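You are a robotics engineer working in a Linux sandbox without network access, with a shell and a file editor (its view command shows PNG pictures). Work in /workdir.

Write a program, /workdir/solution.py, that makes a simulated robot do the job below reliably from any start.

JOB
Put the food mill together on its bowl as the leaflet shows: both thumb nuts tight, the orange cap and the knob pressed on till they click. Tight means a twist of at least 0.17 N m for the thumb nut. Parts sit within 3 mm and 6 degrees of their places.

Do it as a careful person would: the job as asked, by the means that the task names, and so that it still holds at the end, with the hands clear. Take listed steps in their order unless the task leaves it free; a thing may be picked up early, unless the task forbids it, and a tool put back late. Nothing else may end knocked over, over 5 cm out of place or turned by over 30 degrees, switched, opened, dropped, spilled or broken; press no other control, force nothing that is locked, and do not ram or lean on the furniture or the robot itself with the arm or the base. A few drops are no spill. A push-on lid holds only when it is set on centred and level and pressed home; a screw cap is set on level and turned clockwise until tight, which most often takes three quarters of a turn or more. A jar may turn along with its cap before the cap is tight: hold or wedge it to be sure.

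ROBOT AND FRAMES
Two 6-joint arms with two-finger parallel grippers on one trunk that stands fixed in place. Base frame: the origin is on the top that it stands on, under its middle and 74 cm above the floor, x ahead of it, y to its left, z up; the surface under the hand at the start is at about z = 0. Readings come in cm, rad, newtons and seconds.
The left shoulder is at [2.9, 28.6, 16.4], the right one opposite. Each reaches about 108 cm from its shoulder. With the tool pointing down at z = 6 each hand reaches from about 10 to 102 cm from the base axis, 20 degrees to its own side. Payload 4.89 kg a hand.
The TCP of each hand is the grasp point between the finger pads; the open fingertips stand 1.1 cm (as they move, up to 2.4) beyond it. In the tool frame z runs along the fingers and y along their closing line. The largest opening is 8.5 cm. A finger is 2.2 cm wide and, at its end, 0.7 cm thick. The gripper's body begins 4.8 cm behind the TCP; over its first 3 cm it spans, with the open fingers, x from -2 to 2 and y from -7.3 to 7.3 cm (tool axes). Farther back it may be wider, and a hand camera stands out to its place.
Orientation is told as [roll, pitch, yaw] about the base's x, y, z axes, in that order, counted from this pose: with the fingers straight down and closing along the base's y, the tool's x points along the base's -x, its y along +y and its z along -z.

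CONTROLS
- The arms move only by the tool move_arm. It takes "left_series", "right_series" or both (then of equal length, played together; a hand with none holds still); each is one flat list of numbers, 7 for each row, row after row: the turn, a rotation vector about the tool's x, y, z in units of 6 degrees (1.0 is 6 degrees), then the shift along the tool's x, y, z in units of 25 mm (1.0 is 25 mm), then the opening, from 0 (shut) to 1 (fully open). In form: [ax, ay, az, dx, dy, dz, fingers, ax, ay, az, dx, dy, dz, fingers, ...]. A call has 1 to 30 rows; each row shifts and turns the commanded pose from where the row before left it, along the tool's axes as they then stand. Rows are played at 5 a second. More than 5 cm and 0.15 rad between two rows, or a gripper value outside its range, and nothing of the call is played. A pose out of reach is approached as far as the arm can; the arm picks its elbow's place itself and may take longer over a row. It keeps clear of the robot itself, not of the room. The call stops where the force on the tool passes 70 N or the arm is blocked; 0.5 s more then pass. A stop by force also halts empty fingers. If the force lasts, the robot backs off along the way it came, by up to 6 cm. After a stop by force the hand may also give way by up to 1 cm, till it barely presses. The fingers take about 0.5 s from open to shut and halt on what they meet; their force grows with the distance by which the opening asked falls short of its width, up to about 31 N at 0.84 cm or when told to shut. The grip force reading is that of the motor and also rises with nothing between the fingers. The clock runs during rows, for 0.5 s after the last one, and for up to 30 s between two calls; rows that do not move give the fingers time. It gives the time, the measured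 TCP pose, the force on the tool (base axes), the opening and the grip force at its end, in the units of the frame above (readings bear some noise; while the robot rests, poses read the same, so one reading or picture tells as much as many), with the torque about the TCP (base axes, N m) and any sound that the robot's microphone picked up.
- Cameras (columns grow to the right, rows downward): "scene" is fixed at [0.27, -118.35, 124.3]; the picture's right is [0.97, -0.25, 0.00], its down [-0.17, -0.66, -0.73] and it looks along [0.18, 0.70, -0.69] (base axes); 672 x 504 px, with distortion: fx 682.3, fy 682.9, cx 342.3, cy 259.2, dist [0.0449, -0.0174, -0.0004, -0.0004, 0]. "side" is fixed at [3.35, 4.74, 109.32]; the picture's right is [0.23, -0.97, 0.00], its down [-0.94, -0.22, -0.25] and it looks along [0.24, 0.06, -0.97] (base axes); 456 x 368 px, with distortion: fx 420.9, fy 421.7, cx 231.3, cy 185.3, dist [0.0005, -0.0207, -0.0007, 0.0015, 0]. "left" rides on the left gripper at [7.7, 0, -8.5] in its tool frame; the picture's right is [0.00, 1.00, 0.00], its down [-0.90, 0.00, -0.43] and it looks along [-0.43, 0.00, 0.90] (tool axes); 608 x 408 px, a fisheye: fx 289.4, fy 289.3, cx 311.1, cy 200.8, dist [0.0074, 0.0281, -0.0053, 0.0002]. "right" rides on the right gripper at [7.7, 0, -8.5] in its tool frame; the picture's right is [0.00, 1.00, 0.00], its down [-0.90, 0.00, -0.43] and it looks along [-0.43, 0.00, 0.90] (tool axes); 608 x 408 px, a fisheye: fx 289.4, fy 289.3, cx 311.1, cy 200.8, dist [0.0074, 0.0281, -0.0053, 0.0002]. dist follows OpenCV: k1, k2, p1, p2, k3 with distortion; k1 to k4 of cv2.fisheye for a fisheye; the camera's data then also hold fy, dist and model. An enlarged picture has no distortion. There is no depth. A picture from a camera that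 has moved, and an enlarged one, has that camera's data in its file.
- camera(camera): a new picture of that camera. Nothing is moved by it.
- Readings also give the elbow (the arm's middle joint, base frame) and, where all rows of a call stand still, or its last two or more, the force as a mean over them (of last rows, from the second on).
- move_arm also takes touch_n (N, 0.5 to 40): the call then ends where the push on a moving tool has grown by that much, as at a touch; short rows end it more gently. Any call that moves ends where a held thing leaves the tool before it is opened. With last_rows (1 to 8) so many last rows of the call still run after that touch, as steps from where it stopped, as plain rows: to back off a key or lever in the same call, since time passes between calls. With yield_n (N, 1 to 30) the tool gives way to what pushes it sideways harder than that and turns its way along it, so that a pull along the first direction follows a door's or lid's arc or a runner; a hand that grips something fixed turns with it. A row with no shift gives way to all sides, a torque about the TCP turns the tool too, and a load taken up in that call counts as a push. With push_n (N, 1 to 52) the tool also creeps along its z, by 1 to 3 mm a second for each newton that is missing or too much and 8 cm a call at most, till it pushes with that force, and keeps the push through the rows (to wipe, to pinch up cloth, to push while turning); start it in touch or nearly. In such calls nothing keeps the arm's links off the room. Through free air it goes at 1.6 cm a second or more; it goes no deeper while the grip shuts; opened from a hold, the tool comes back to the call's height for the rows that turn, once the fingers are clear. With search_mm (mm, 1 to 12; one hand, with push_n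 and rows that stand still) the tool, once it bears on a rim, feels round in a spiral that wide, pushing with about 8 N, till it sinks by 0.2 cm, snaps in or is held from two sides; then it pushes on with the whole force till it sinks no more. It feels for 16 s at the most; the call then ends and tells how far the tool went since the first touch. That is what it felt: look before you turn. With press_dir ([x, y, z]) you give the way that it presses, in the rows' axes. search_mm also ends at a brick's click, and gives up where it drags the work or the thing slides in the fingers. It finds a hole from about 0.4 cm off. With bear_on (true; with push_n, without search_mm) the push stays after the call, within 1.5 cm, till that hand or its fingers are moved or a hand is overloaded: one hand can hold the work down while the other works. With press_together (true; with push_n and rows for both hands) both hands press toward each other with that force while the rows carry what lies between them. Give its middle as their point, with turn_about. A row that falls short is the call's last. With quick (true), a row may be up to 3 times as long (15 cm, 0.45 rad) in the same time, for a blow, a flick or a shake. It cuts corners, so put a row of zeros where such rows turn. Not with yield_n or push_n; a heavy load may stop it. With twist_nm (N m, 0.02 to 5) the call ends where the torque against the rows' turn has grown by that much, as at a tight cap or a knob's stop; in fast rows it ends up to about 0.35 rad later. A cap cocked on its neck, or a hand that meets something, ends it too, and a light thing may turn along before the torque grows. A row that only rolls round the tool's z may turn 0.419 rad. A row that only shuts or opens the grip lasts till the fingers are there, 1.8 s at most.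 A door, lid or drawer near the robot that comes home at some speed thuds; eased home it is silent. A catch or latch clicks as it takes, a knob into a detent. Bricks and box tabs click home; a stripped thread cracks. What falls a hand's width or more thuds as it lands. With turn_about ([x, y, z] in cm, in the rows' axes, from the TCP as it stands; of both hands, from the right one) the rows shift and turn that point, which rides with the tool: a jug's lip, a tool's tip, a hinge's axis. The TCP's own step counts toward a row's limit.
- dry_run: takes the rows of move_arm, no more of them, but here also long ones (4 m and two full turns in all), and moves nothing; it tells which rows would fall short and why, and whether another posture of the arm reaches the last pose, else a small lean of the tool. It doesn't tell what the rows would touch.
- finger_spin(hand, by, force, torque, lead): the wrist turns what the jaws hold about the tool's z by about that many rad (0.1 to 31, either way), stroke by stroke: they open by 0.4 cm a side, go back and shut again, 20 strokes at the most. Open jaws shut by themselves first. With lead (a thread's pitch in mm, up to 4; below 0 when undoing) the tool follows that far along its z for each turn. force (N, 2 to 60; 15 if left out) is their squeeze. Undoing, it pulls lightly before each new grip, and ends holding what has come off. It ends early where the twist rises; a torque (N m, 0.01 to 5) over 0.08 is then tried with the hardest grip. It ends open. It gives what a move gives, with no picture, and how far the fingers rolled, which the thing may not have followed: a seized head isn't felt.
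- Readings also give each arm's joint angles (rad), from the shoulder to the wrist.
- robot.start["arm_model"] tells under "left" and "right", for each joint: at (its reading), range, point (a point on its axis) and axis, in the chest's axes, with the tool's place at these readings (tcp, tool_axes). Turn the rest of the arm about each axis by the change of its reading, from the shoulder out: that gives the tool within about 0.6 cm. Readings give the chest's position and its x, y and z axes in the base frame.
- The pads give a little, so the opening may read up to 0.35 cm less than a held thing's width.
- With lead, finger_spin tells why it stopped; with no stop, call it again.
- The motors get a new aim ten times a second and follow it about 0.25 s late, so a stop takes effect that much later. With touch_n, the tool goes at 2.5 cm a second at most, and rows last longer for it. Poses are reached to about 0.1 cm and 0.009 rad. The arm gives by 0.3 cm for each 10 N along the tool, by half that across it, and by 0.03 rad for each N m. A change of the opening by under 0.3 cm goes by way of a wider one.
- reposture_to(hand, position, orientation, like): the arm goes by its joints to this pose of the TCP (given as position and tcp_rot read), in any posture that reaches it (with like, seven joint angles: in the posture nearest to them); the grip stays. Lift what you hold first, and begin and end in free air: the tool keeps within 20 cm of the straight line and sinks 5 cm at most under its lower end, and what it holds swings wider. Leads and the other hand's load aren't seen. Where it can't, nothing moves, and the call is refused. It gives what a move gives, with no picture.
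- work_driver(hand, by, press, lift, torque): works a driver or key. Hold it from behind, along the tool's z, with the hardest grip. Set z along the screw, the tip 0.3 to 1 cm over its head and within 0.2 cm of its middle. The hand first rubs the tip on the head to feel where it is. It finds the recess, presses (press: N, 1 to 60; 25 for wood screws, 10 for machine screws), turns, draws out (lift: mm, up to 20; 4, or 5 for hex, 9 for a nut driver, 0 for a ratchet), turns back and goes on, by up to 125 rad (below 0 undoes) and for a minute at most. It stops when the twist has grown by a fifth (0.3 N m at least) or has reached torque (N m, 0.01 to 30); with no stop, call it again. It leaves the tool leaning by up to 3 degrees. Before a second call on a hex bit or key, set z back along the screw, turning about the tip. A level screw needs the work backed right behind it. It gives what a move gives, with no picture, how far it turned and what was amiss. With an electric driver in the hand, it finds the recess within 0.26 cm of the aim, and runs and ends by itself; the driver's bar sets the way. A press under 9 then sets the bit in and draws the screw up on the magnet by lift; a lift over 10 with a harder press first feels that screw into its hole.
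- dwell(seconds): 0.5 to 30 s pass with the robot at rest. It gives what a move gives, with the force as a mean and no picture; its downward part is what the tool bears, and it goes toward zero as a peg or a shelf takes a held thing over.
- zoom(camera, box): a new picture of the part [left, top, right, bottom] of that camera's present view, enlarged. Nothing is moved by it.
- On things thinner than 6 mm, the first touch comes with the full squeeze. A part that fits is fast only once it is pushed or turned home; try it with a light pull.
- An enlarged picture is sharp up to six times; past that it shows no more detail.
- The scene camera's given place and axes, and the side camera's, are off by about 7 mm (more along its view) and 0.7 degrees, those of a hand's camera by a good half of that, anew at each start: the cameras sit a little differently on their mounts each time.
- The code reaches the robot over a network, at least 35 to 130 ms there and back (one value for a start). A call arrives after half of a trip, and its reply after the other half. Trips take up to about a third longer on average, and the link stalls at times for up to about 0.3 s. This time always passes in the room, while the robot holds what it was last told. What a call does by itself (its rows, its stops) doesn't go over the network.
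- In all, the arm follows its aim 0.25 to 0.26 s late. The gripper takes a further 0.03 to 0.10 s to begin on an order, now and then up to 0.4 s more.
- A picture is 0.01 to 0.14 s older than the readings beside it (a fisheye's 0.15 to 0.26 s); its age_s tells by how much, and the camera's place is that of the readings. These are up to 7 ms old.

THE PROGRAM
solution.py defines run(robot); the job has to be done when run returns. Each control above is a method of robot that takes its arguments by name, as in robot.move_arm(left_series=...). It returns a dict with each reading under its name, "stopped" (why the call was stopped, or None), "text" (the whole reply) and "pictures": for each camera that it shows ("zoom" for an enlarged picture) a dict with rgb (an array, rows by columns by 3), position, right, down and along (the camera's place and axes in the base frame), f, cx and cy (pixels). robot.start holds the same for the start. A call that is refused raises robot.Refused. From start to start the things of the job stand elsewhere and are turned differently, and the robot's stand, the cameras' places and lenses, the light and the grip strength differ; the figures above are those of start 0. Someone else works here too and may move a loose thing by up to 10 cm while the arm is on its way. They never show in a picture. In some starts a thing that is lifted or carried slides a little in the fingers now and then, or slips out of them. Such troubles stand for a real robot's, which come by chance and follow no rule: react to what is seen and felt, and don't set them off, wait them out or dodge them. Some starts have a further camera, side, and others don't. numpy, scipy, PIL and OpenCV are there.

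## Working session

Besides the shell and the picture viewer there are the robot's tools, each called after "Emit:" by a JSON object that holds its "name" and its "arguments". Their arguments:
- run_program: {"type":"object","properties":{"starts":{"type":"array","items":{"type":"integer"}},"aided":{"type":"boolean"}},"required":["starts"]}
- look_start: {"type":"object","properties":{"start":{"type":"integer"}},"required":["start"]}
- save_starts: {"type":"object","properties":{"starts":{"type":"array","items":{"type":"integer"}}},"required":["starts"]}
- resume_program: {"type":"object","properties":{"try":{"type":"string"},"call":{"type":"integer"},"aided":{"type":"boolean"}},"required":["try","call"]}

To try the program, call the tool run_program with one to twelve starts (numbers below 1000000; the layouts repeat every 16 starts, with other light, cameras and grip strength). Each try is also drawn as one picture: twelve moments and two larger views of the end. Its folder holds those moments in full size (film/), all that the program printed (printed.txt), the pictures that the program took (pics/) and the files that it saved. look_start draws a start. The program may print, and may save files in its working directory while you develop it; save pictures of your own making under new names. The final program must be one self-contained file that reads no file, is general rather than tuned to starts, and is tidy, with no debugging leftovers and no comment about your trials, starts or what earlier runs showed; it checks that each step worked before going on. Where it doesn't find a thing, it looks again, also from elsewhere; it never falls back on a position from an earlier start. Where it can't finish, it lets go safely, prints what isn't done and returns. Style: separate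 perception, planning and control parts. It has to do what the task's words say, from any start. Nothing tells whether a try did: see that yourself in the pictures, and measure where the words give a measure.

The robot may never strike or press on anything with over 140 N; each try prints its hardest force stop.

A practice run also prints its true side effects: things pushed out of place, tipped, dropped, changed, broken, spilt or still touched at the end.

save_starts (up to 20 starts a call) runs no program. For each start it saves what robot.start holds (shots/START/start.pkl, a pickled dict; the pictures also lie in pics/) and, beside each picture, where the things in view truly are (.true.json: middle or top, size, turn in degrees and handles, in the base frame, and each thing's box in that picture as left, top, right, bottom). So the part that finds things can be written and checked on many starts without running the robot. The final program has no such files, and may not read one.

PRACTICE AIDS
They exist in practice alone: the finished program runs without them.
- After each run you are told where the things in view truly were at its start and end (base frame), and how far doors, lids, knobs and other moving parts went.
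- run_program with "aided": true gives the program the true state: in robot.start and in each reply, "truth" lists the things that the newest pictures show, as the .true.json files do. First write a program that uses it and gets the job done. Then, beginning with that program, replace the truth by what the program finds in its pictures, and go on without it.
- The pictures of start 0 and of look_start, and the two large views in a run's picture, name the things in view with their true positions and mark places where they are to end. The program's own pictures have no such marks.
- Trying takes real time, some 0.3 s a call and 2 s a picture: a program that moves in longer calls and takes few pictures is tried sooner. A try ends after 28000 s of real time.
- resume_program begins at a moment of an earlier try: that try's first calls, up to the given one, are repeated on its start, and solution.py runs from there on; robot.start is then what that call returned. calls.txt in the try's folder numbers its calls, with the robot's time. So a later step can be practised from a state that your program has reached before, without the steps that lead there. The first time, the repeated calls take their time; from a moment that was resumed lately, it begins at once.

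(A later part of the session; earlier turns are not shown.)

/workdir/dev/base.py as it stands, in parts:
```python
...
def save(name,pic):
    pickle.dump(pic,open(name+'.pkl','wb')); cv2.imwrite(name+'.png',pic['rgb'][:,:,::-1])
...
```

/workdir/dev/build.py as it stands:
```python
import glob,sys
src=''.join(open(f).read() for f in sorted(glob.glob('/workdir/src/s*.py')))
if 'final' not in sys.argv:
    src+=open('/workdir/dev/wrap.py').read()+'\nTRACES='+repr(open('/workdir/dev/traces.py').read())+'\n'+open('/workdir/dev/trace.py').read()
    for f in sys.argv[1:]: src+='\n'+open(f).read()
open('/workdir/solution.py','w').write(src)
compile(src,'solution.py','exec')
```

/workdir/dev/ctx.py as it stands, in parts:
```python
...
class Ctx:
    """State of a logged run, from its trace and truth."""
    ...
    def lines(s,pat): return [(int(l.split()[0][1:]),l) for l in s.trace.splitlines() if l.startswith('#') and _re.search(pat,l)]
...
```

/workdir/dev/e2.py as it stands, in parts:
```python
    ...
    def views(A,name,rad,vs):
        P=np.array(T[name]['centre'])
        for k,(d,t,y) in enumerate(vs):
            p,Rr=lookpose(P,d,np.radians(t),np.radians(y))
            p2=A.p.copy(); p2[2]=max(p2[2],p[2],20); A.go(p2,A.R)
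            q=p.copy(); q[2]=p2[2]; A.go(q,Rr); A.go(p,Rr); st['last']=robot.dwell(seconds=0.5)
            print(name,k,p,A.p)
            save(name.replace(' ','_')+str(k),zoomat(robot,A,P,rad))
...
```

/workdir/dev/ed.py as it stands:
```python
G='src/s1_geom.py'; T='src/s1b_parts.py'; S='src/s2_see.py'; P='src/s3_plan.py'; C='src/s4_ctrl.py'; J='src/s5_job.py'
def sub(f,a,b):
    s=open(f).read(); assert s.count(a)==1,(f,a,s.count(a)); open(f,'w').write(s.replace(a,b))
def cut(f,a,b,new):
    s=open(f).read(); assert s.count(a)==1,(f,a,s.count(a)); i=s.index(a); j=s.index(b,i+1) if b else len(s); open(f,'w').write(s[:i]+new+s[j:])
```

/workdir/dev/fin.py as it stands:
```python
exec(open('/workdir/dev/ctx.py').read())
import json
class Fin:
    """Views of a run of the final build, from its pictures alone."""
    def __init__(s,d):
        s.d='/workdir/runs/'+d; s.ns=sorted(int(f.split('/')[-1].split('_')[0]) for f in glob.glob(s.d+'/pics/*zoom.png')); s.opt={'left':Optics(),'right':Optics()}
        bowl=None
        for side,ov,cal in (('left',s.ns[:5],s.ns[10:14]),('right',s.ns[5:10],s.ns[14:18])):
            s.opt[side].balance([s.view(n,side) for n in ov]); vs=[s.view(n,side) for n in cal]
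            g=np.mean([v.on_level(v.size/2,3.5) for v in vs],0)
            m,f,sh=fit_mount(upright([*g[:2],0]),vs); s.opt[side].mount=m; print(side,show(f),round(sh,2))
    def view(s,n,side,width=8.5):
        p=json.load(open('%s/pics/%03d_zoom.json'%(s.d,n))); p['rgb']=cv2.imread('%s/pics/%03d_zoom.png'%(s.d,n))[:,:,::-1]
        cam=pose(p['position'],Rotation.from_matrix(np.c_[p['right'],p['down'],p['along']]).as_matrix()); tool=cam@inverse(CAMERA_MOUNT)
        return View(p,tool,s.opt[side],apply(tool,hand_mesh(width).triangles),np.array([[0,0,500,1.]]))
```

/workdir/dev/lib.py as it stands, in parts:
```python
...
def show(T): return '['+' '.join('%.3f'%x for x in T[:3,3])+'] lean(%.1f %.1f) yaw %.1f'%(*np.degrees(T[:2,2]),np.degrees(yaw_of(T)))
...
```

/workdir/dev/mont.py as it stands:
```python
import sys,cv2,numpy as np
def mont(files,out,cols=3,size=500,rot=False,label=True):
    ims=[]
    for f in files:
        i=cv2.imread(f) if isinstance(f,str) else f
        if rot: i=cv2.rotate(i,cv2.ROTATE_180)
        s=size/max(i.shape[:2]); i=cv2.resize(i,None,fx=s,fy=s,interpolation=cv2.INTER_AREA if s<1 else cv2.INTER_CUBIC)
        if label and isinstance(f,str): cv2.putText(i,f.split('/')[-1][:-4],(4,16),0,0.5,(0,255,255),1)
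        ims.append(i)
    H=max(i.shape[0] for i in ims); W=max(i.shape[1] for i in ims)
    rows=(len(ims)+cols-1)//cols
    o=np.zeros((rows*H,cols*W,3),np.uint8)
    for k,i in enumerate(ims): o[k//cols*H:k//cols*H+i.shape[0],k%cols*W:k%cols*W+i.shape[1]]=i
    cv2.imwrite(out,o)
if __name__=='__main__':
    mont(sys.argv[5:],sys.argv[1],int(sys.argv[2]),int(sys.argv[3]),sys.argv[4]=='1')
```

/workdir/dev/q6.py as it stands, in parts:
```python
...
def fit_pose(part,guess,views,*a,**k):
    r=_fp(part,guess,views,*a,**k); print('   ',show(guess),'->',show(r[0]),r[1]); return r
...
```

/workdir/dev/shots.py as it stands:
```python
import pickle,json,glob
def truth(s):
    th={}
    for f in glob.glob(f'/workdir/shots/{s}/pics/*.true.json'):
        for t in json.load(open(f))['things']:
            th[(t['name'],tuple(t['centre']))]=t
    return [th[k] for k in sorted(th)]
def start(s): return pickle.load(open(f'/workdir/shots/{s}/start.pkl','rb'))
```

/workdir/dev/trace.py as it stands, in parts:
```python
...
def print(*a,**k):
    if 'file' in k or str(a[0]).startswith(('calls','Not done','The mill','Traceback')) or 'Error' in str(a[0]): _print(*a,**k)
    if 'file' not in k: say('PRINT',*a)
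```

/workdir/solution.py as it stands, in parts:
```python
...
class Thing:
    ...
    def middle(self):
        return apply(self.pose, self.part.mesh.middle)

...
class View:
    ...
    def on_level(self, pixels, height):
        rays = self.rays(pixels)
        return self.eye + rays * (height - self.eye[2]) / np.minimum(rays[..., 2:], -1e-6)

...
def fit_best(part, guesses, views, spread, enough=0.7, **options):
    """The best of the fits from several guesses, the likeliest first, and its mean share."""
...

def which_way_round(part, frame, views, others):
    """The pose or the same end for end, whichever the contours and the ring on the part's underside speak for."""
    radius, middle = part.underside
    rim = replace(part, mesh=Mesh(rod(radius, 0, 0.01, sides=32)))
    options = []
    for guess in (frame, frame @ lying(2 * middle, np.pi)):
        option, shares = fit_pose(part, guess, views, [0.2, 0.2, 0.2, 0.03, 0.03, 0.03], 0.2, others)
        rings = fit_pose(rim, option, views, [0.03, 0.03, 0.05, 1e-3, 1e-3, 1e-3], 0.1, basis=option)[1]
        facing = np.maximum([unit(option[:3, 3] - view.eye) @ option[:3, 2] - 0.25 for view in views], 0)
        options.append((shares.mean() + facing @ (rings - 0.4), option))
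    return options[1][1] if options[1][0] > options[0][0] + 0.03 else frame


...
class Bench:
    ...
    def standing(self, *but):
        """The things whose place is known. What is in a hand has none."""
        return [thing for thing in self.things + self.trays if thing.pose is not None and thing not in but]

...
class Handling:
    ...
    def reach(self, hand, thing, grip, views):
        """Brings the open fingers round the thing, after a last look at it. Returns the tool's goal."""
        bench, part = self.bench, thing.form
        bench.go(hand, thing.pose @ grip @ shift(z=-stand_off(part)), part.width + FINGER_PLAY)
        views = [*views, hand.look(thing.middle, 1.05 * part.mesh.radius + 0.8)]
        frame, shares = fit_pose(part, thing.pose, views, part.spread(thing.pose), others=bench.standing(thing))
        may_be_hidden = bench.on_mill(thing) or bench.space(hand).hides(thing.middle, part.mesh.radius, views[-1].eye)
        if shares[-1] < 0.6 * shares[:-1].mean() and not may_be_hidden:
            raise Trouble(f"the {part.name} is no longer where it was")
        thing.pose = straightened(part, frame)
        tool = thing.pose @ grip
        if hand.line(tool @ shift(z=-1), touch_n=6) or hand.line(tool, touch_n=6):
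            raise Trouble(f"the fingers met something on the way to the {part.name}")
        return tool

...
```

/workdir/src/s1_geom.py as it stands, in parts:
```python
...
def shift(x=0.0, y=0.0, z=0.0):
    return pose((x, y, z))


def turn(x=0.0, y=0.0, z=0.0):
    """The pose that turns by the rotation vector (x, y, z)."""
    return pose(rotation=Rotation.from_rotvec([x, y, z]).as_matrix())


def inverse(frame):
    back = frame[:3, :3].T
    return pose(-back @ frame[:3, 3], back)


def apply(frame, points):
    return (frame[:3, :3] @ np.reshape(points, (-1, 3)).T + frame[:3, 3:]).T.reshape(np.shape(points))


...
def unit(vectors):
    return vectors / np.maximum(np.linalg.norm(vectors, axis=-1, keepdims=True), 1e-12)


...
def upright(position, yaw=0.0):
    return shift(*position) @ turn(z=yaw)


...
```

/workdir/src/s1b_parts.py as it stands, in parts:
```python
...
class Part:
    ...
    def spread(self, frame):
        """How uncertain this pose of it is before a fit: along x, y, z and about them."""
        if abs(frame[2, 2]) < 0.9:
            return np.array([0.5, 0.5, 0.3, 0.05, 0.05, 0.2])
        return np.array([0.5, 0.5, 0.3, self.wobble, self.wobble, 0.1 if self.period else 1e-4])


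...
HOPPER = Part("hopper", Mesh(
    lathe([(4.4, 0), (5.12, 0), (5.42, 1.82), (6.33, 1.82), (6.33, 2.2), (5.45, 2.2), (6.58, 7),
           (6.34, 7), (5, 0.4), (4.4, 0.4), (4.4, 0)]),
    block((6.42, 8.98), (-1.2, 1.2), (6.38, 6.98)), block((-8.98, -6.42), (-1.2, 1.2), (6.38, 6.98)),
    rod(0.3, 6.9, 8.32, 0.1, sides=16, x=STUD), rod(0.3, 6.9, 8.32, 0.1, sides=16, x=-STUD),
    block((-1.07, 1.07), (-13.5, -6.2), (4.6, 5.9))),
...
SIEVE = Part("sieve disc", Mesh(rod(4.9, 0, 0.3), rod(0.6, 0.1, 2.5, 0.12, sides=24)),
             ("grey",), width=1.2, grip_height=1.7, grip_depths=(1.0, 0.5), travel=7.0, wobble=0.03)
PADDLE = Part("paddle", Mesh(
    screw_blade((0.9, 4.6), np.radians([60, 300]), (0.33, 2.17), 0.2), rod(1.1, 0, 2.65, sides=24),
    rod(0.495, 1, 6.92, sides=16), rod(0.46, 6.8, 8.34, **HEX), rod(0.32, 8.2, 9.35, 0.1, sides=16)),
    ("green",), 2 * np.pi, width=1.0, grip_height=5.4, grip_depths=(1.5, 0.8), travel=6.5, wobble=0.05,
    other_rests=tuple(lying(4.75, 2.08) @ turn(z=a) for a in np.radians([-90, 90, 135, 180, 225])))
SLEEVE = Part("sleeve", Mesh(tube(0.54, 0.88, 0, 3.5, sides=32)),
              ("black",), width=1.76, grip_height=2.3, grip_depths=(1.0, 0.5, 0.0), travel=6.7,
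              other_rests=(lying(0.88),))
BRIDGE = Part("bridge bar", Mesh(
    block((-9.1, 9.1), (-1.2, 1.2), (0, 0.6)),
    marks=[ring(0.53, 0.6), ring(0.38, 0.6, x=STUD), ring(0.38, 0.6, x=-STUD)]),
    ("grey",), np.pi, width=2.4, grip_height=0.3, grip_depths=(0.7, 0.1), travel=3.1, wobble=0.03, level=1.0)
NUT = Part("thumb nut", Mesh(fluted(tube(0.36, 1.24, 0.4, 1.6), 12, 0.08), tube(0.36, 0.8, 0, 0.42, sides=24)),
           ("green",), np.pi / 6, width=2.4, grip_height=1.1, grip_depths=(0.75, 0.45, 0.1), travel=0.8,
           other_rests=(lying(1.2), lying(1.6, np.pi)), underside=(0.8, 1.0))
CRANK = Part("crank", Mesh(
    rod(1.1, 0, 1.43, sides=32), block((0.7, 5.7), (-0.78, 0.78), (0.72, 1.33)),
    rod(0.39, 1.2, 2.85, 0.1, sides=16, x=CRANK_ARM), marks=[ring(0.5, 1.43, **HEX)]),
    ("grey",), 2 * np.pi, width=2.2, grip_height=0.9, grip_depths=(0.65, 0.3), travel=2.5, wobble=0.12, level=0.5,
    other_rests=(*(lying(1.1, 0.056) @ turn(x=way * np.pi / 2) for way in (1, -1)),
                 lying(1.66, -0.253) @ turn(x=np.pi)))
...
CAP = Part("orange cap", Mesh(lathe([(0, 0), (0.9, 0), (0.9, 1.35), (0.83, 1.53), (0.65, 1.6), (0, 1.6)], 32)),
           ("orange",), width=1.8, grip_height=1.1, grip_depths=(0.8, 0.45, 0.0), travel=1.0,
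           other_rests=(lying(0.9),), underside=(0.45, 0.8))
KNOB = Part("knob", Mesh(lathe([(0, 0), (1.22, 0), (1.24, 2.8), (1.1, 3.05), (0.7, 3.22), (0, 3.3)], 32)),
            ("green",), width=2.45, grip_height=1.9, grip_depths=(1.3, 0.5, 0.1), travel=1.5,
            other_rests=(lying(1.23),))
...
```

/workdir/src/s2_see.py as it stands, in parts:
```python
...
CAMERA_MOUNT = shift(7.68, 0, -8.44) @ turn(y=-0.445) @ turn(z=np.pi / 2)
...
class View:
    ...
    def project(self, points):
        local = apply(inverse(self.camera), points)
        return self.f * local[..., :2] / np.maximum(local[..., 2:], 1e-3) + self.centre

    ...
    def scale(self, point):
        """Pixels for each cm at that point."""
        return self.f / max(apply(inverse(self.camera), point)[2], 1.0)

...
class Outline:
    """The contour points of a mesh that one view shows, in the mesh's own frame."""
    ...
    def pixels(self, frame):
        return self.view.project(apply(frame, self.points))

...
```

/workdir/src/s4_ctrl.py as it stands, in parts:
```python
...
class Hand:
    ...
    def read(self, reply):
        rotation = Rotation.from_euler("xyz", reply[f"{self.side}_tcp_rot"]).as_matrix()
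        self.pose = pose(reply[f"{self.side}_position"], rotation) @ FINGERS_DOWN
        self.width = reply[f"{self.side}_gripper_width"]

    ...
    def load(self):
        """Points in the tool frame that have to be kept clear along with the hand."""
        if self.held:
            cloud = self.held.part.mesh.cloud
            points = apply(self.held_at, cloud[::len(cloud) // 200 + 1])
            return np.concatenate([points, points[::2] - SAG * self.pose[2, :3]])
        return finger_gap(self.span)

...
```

View /workdir/v/m117.png

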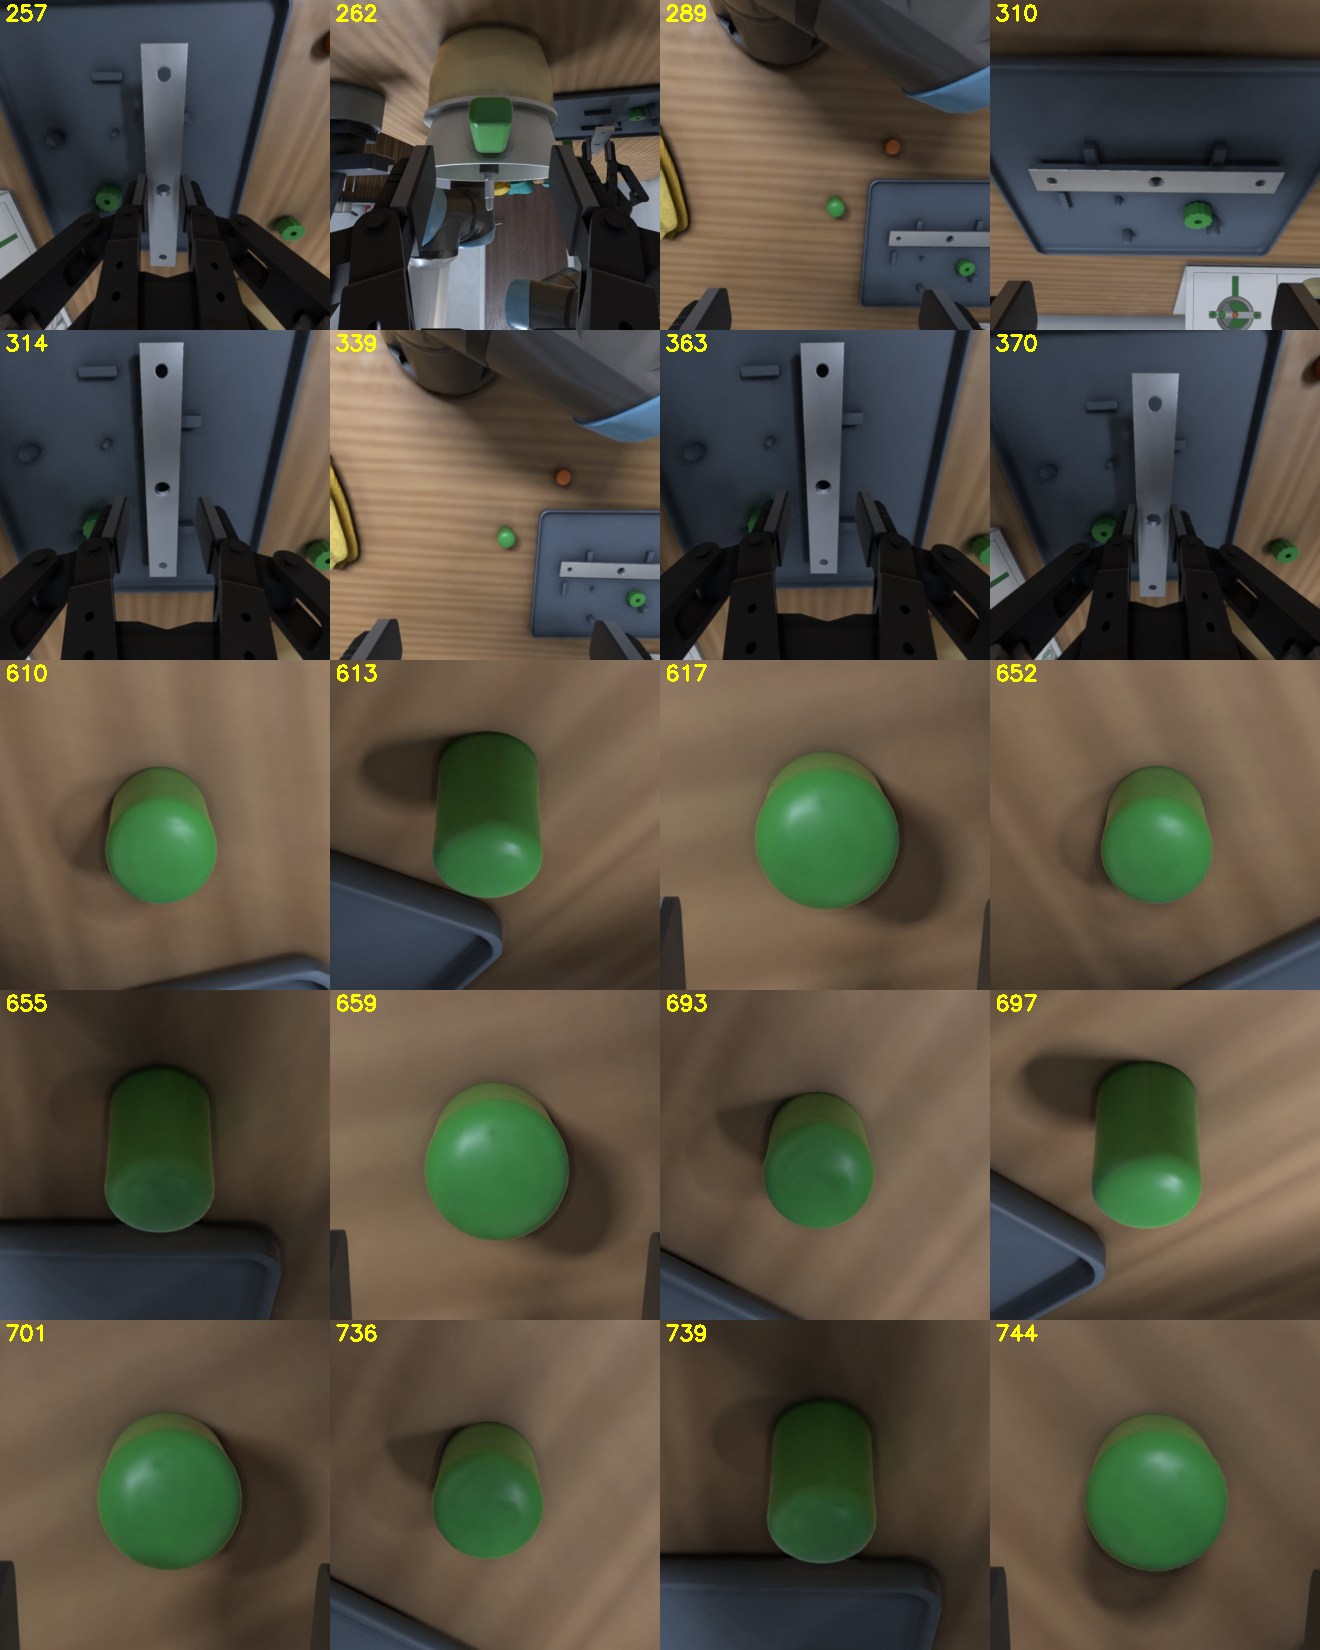

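View /workdir/v/m112.png

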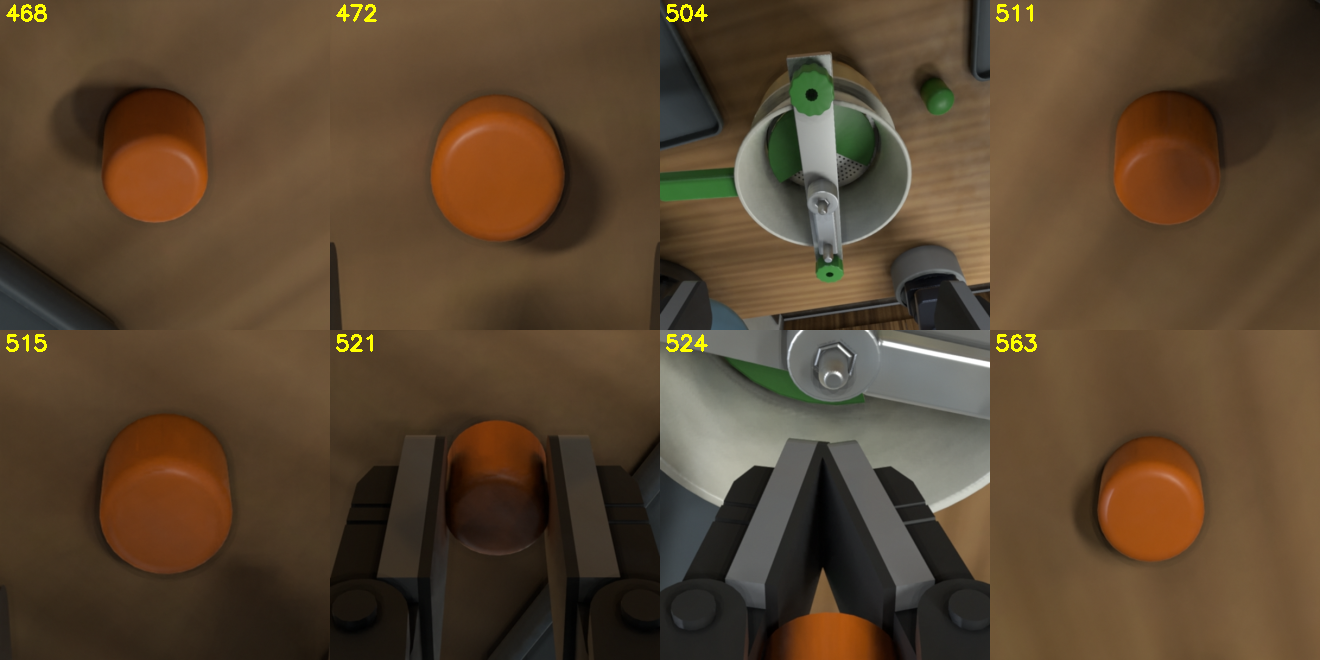

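```bash
cd /workdir; cat > /tmp/c117.py <<'E'
exec(open('/workdir/dev/fin.py').read())
ims=[]
def draw(v,part,f):
    im=v.rgb[:,:,::-1].copy(); o=Outline(part.mesh,f,v)
    for p in o.pixels(f): cv2.circle(im,tuple(int(round(x)) for x in p),1,(0,0,255),-1)
    c=v.project(apply(f,part.mesh.middle)).astype(int); r=int(1.0*part.mesh.radius*v.scale(f[:3,3])); return im[max(c[1]-r,0):c[1]+r,max(c[0]-r,0):c[0]+r]
for d,part,xy,sets in (('041_start117',KNOB,(30.7,-35.2),[(610,613,617),(652,655,659),(693,697,701),(736,739,744)]),('041_start112',CAP,(30.6,-34.2),[(464,468,472),(507,511,515)])):
    F=Fin(d); print(err(inverse(CAMERA_MOUNT)@F.opt['right'].mount))
    for ns in sets:
        vs=[F.view(n,'right',part.width+1.7) for n in ns]; g=upright((*xy,0))
        f,s=fit_pose(part,g,vs[:2],part.spread(g)); print(ns,'two',show(f),s.round(2),vs[2].size,round(vs[2].scale(f[:3,3])),round(vs[0].scale(f[:3,3])))
        h,s=fit_pose(part,f,vs,part.spread(f)); print('    three',show(h),s.round(2)); ims.append(draw(vs[2],part,h))
        k,s=fit_pose(part,f,vs[2:],part.spread(f)); print('    last ',show(k),s.round(2)); ims.append(draw(vs[2],part,k))
save(ims[:4]+ims[8:12],'c117',size=340)
E
OMP_NUM_THREADS=1 python3 /tmp/c117.py
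```

```text
left [22.417 6.444 -0.014] lean(0.0 0.0) yaw 0.0 0.79
right [22.360 6.378 -0.013] lean(0.0 0.0) yaw 0.0 0.74
d[-0.234 0.313 0.013] r[0.52 0.00 -0.46]
(610, 613, 617) two [30.683 -35.157 0.027] lean(-0.0 -1.5) yaw -0.0 [0.86 0.69] [608 608] 92 73
    three [30.701 -35.152 -0.005] lean(-0.6 0.0) yaw 0.0 [0.61 0.72 0.79]
    last  [30.732 -35.170 -0.142] lean(-0.4 0.2) yaw 0.0 [0.93]
(652, 655, 659) two [30.689 -35.166 0.027] lean(-0.3 -1.5) yaw -0.0 [0.85 0.85] [608 608] 92 73
    three [30.714 -35.161 -0.018] lean(-0.9 0.4) yaw 0.0 [0.57 0.79 0.88]
    last  [30.734 -35.158 -0.133] lean(-0.5 0.2) yaw 0.0 [0.93]
(693, 697, 701) two [30.686 -35.150 -0.012] lean(0.7 -1.3) yaw 0.0 [0.84 0.74] [608 608] 92 73
    three [30.705 -35.158 -0.030] lean(-0.4 0.4) yaw 0.0 [0.61 0.61 0.81]
    last  [30.737 -35.166 -0.162] lean(-0.3 0.3) yaw 0.0 [0.94]
(736, 739, 744) two [30.685 -35.123 -0.012] lean(0.2 -1.1) yaw 0.0 [0.87 0.9 ] [608 608] 92 73
    three [30.692 -35.131 -0.001] lean(-0.0 -1.2) yaw 0.0 [0.85 0.9  0.75]
    last  [30.723 -35.122 -0.236] lean(-0.3 -0.2) yaw 0.0 [0.92]
left [27.378 8.901 0.013] lean(0.0 0.0) yaw 0.0 0.77
right [27.434 8.822 0.005] lean(0.0 0.0) yaw 0.0 0.75
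d[-0.167 0.212 -0.069] r[0.02 0.25 -0.40]
(464, 468, 472) two [30.622 -34.269 0.020] lean(0.3 -0.5) yaw 0.0 [0.9  0.76] [608 608] 127 101
    three [30.631 -34.275 0.034] lean(0.2 -0.3) yaw 0.0 [0.82 0.79 0.86]
    last  [30.664 -34.287 -0.133] lean(0.9 -0.6) yaw 0.0 [0.91]
(507, 511, 515) two [30.606 -34.261 -0.024] lean(0.2 0.1) yaw -0.0 [0.92 0.93] [608 608] 126 101
    three [30.614 -34.271 -0.030] lean(0.0 0.2) yaw -0.0 [0.86 0.92 0.68]
    last  [30.605 -34.290 0.015] lean(0.3 -0.6) yaw 0.0 [0.91]
```

View /workdir/v/c117.png

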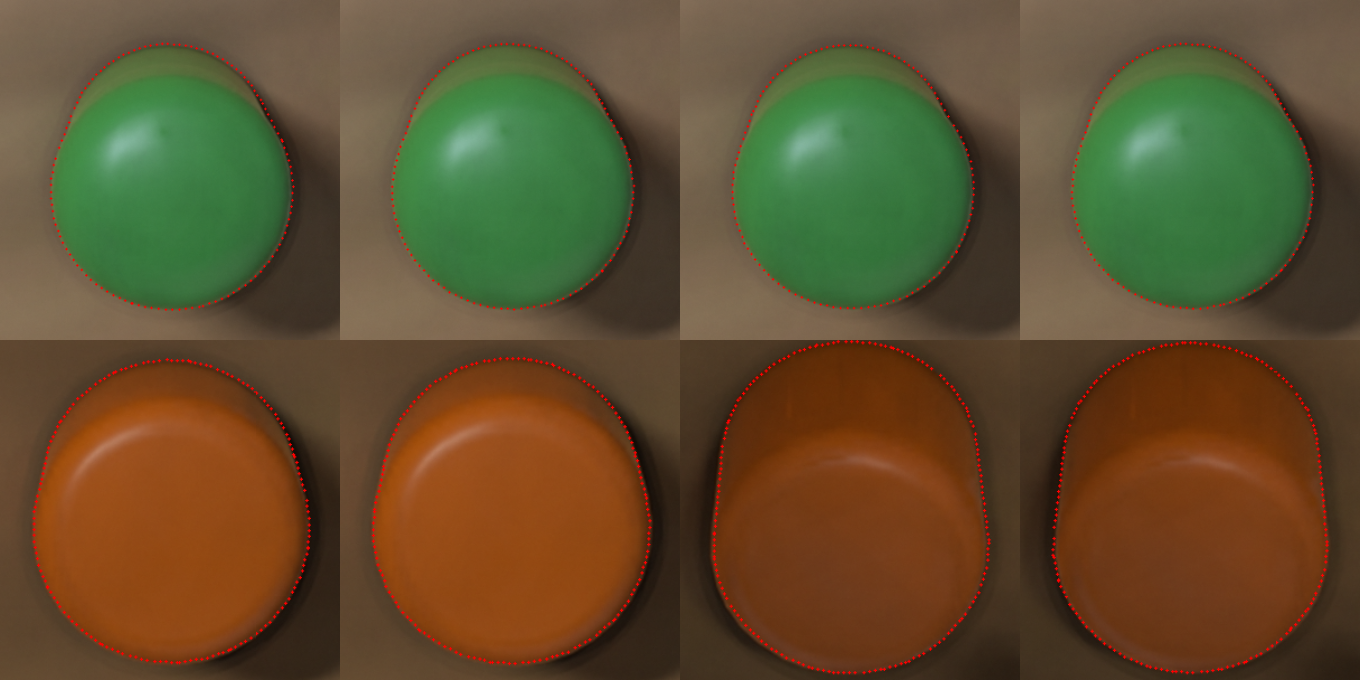

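```bash
cd /workdir; cat > /tmp/d117.py <<'E'
exec(open('/workdir/dev/fin.py').read())
import sys,collections
rng=np.random.default_rng(int(sys.argv[1]))
def alarms(part,f,vs):
    h,s=fit_pose(part,f,vs,part.spread(f))
    own=fit_pose(part,h,vs[-1:],[.1,.1,.1,.005,.005,.005],.12)[1][0]
    lim=.6*s[:-1].mean(); return np.array([s[-1]<lim,own<lim,1]),h
cases=[]
if sys.argv[1]=='0':
  for d,part,xy,sets in (('041_start117',KNOB,(30.7,-35.2),[(610,613,617),(652,655,659),(693,697,701)]),('041_start112',CAP,(30.6,-34.2),[(464,468,472)])):
    F=Fin(d)
    for ns in sets: cases+=[(part,upright((*xy,0)),[F.view(n,'right',part.width+1.7) for n in ns])]*3
PARTS={p.name:p for p in (HOPPER,SIEVE,PADDLE,SLEEVE,BRIDGE,NUT,CRANK,CAP,KNOB)}
for start in ((48,49,51),(54,55,56))[int(sys.argv[1])]:
    c=Ctx(39,start)
    for i,l in c.lines(r' locate\(\w+,(?!bowl)'):
        m=_re.search(r'locate\((\w+),(.*?)\) -> \. .*?\[(.*?)\] lean\((.*?)\) yaw (\S+)',l)
        if not m: continue
        part=PARTS[m[2]]; lx,ly=np.radians(list(map(float,m[4].split()))); g=shift(*map(float,m[3].split()))@turn(-ly,lx)@turn(z=np.radians(float(m[5])))
        zs=[z for z in c.zooms if z<=i][-3:]; zs=[zs[0],zs[2]] if zs[1]==zs[0]+1 and zs[2]-zs[1]<6 else zs[1:]
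        cases.append((part,g,[c.view(z) for z in zs+[min(z for z in c.zooms if z>i)]]))
T=collections.defaultdict(lambda:np.zeros(3,int))
for part,g,vs in cases:
    o=vs[0].optics; m0=o.mount
    for e in (0,.05,.1):
        o.mount=m0@shift(*e*unit(rng.normal(size=3))); f,s=fit_pose(part,g,vs[:2],part.spread(g)); T['calib',e]+=alarms(part,f,vs)[0]
    o.mount=m0; f,s=fit_pose(part,g,vs[:2],part.spread(g))
    for d in (.3,.6,1.2,3):
        a=rng.uniform(0,6.3); v=copy.copy(vs[2]); S=shift(d*np.cos(a),d*np.sin(a)); v.tool=S@v.tool; v.screen=apply(S,v.screen)
        r,h=alarms(part,f,[*vs[:2],v]); T['moved',d]+=r
        if d>.5 and not r[1]: print('missed',d,part.name,r)
for k,v in T.items(): print(k,'old/new alarms, cases',v)
E
(OMP_NUM_THREADS=1 python3 /tmp/d117.py 0 > /tmp/dA.txt 2>&1 & OMP_NUM_THREADS=1 python3 /tmp/d117.py 1 > /tmp/dB.txt 2>&1; wait); cat /tmp/dA.txt /tmp/dB.txt
```

```text
left [22.417 6.444 -0.014] lean(0.0 0.0) yaw 0.0 0.79
right [22.360 6.378 -0.013] lean(0.0 0.0) yaw 0.0 0.74
left [27.378 8.901 0.013] lean(0.0 0.0) yaw 0.0 0.77
right [27.434 8.822 0.005] lean(0.0 0.0) yaw 0.0 0.75
missed 0.6 hopper [1 0 1]
missed 0.6 hopper [1 0 1]
('calib', 0) old/new alarms, cases [ 0  0 44]
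('calib', 0.05) old/new alarms, cases [ 5  0 44]
('calib', 0.1) old/new alarms, cases [ 9  0 44]
('moved', 0.3) old/new alarms, cases [24 13 44]
('moved', 0.6) old/new alarms, cases [44 42 44]
('moved', 1.2) old/new alarms, cases [44 44 44]
('moved', 3) old/new alarms, cases [44 44 44]
missed 0.6 hopper [1 0 1]
missed 0.6 bridge bar [1 0 1]
missed 0.6 bridge bar [1 0 1]
missed 3 bridge bar [0 0 1]
missed 0.6 hopper [1 0 1]
missed 0.6 bridge bar [1 0 1]
('calib', 0) old/new alarms, cases [ 0  0 32]
('calib', 0.05) old/new alarms, cases [ 1  0 32]
('calib', 0.1) old/new alarms, cases [ 4  0 32]
('moved', 0.3) old/new alarms, cases [19  7 32]
('moved', 0.6) old/new alarms, cases [32 27 32]
('moved', 1.2) old/new alarms, cases [32 32 32]
('moved', 3) old/new alarms, cases [31 31 32]
```

```bash
cd /workdir; rm -rf src_bak_041; cp -r src src_bak_041; cp solution.py /tmp/solution_041.py; python3 - <<'E'
exec(open('dev/ed.py').read())
sub(S,'''def which_way_round(''','''def share_at(part, frame, view, others):
    """The share of the part's contour that the view shows at that pose, give or take the camera's own error."""
    found, shares = fit_pose(part, frame, [view], [0.1, 0.1, 0.1, 5e-3, 5e-3, 5e-3], 0.15, others)
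    return shares[0] if np.linalg.norm((found - frame)[:2, 3]) < 0.2 else 0.0


def which_way_round(''')
sub(J,'''        frame, shares = fit_pose(part, thing.pose, views, part.spread(thing.pose), others=bench.standing(thing))
        may_be_hidden''','''        others = bench.standing(thing)
        frame, shares = fit_pose(part, thing.pose, views, part.spread(thing.pose), others=others)
        share = max(shares[-1], share_at(part, thing.pose, views[-1], others))
        may_be_hidden''')
sub(J,"        if shares[-1] < 0.6 * shares[:-1].mean() and not may_be_hidden:","        if share < 0.6 * shares[:-1].mean() and not may_be_hidden:")
s=open('/tmp/d117.py').read()
s=s.replace("own=fit_pose(part,h,vs[-1:],[.1,.1,.1,.005,.005,.005],.12)[1][0]","own=max(s[-1],share_at(part,f,vs[-1],()))")
open('/tmp/d117.py','w').write(s)
E
diff -r src src_bak_041; head -c 600 dev/lib.py; echo
(OMP_NUM_THREADS=1 python3 /tmp/d117.py 0 > /tmp/dA.txt 2>&1 & OMP_NUM_THREADS=1 python3 /tmp/d117.py 1 > /tmp/dB.txt 2>&1; wait); cat /tmp/dA.txt /tmp/dB.txt
```

```text
diff -r src/s2_see.py src_bak_041/s2_see.py
258,263d257
< def share_at(part, frame, view, others):
<     """The share of the part's contour that the view shows at that pose, give or take the camera's own error."""
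<     found, shares = fit_pose(part, frame, [view], [0.1, 0.1, 0.1, 5e-3, 5e-3, 5e-3], 0.15, others)
<     return shares[0] if np.linalg.norm((found - frame)[:2, 3]) < 0.2 else 0.0
< 
< 
diff -r src/s5_job.py src_bak_041/s5_job.py
261,263c261
<         others = bench.standing(thing)
<         frame, shares = fit_pose(part, thing.pose, views, part.spread(thing.pose), others=others)
<         share = max(shares[-1], share_at(part, thing.pose, views[-1], others))
---
>         frame, shares = fit_pose(part, thing.pose, views, part.spread(thing.pose), others=bench.standing(thing))
265c263
<         if share < 0.6 * shares[:-1].mean() and not may_be_hidden:
---
>         if shares[-1] < 0.6 * shares[:-1].mean() and not may_be_hidden:
import glob,sys,pickle,time
sys.path.insert(0,'/workdir/dev')
for f in sorted(glob.glob('/workdir/src/s*.py')): exec(compile(open(f).read(),f,'exec'))
np.set_printoptions(precision=3,suppress=True,linewidth=160)
from mont import mont
import shots
def oldload(f,side='left',mount=None):
    p=pickle.load(open('/workdir/runs/'+f+'.pkl','rb'))
    Rt=Rotation.from_matrix(np.c_[p['right'],p['down'],p['along']]).as_matrix()@CAMERA_MOUNT[:3,:3].T
    return View(p,pose(p['tcp'],Rt),CAMERA_MOUNT if mount is None else mount)
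def draw(mesh,frame,view,im=None,col=(0,0,255)):
    if im is None: im=np.clip
left [22.417 6.444 -0.014] lean(0.0 0.0) yaw 0.0 0.79
right [22.360 6.378 -0.013] lean(0.0 0.0) yaw 0.0 0.74
left [27.378 8.901 0.013] lean(0.0 0.0) yaw 0.0 0.77
right [27.434 8.822 0.005] lean(0.0 0.0) yaw 0.0 0.75
('calib', 0) old/new alarms, cases [ 0  0 44]
('calib', 0.05) old/new alarms, cases [ 5  0 44]
('calib', 0.1) old/new alarms, cases [ 9  1 44]
('moved', 0.3) old/new alarms, cases [24 23 44]
('moved', 0.6) old/new alarms, cases [44 44 44]
('moved', 1.2) old/new alarms, cases [44 44 44]
('moved', 3) old/new alarms, cases [44 44 44]
missed 0.6 bridge bar [1 0 1]
missed 0.6 bridge bar [1 0 1]
missed 3 bridge bar [0 0 1]
('calib', 0) old/new alarms, cases [ 0  0 32]
('calib', 0.05) old/new alarms, cases [ 1  0 32]
('calib', 0.1) old/new alarms, cases [ 4  0 32]
('moved', 0.3) old/new alarms, cases [19 18 32]
('moved', 0.6) old/new alarms, cases [32 30 32]
('moved', 1.2) old/new alarms, cases [32 32 32]
('moved', 3) old/new alarms, cases [31 31 32]
```

```bash
cd /workdir; cat > /tmp/alarms.py <<'E'
import cv2,glob,json,numpy as np,sys
ims=[]
for d in sys.argv[1:]:
    fs=sorted(glob.glob(f'runs/{d}/pics/*_zoom.json'),key=lambda f:int(f.split('/')[-1].split('_')[0]))
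    js=[json.load(open(f)) for f in fs]
    for i in range(10,len(fs)):
        if np.allclose(js[i]['position'],js[0]['position'],atol=.6) and np.allclose(js[i]['along'],js[0]['along'],atol=.05) and abs(js[i]['cx']-js[0]['cx'])<25 and abs(js[i]['f']-js[0]['f'])<15:
            for k in (i-2,i-1):
                im=cv2.resize(cv2.imread(fs[k][:-4]+'png'),(230,230),interpolation=cv2.INTER_AREA); cv2.putText(im,d[9:]+' '+fs[k].split('/')[-1][:3],(5,18),0,.55,(0,255,255),2); ims.append(im)
ims+=[ims[0]*0]*(-len(ims)%6); cv2.imwrite('v/alarms.png',np.vstack([np.hstack(ims[i:i+6]) for i in range(0,len(ims),6)]))
E
python3 /tmp/alarms.py 040_start100 040_start104 040_start105 040_start108 040_start109 041_start120 041_start121
```

```text
(no output)
```

View /workdir/v/alarms.png

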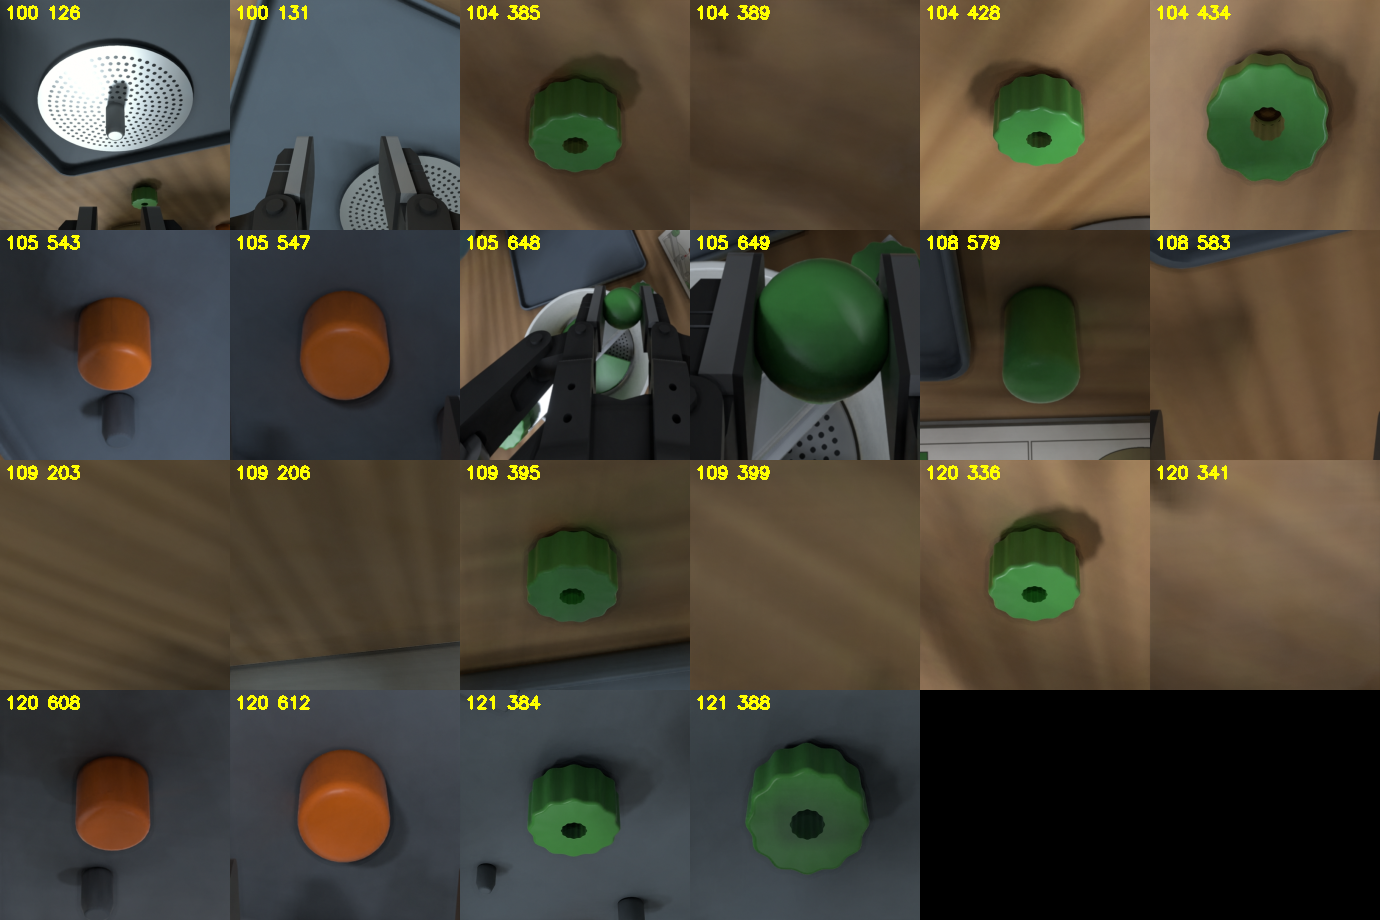

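```bash
cd /workdir; cmp solution.py /tmp/solution_041.py && echo "solution.py is still the version of batch 041"; cat > /tmp/e104.py <<'E'
exec(open('/workdir/dev/fin.py').read())
for d,part,last in (('040_start104',NUT,434),('040_start105',CAP,547),('041_start120',CAP,612),('041_start121',NUT,388),('040_start104',NUT,389),('040_start108',KNOB,583),('040_start100',SIEVE,131)):
    F=Fin(d); k=F.ns.index(last); zs=F.ns[k-3:k]; zs=[zs[0],zs[2]] if zs[1]==zs[0]+1 and zs[2]-zs[1]<6 else zs[1:]
    best=None
    for side in ('left','right'):
        vs=[F.view(n,side,part.width+1.7) for n in zs+[last]]
        for z in (0,.4):
            g=upright((*vs[2].on_level(vs[2].size/2,z+part.mesh.middle[2])[:2],z))
            f,s=fit_best(part,[g],vs[:2],part.spread(g),1.0)
            if best is None or s>best[0]: best=s,f,vs,side
    s,f,vs,side=best; h,sh=fit_pose(part,f,vs,part.spread(f))
    print('RES',d,last,side,sh.round(2),'alone %.2f limit %.2f'%(share_at(part,f,vs[-1],()),.6*sh[:-1].mean()))
E
OMP_NUM_THREADS=1 timeout 200 python3 /tmp/e104.py | grep RES
```

```text
solution.py is still the version of batch 041
RES 040_start104 434 right [0.84 0.6  0.59] alone 0.84 limit 0.43
RES 040_start105 547 right [0.69 0.89 0.91] alone 0.97 limit 0.48
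RES 041_start120 612 right [0.84 0.91 0.94] alone 0.96 limit 0.52
RES 041_start121 388 left [0.75 0.74 0.54] alone 0.73 limit 0.45
RES 040_start104 389 left [0.73 0.76 0.06] alone 0.06 limit 0.45
RES 040_start108 583 right [0.73 0.69 0.05] alone 0.05 limit 0.43
RES 040_start100 131 left [0.88 0.74 0.04] alone 0.04 limit 0.49
```

```bash
cd /workdir; python3 dev/build.py final; awk 'length>120' solution.py | wc -l; diff solution.py /tmp/solution_041.py | grep -c '^[<>]'; cp solution.py /tmp/solution_042.py
```

```text
0
12
```

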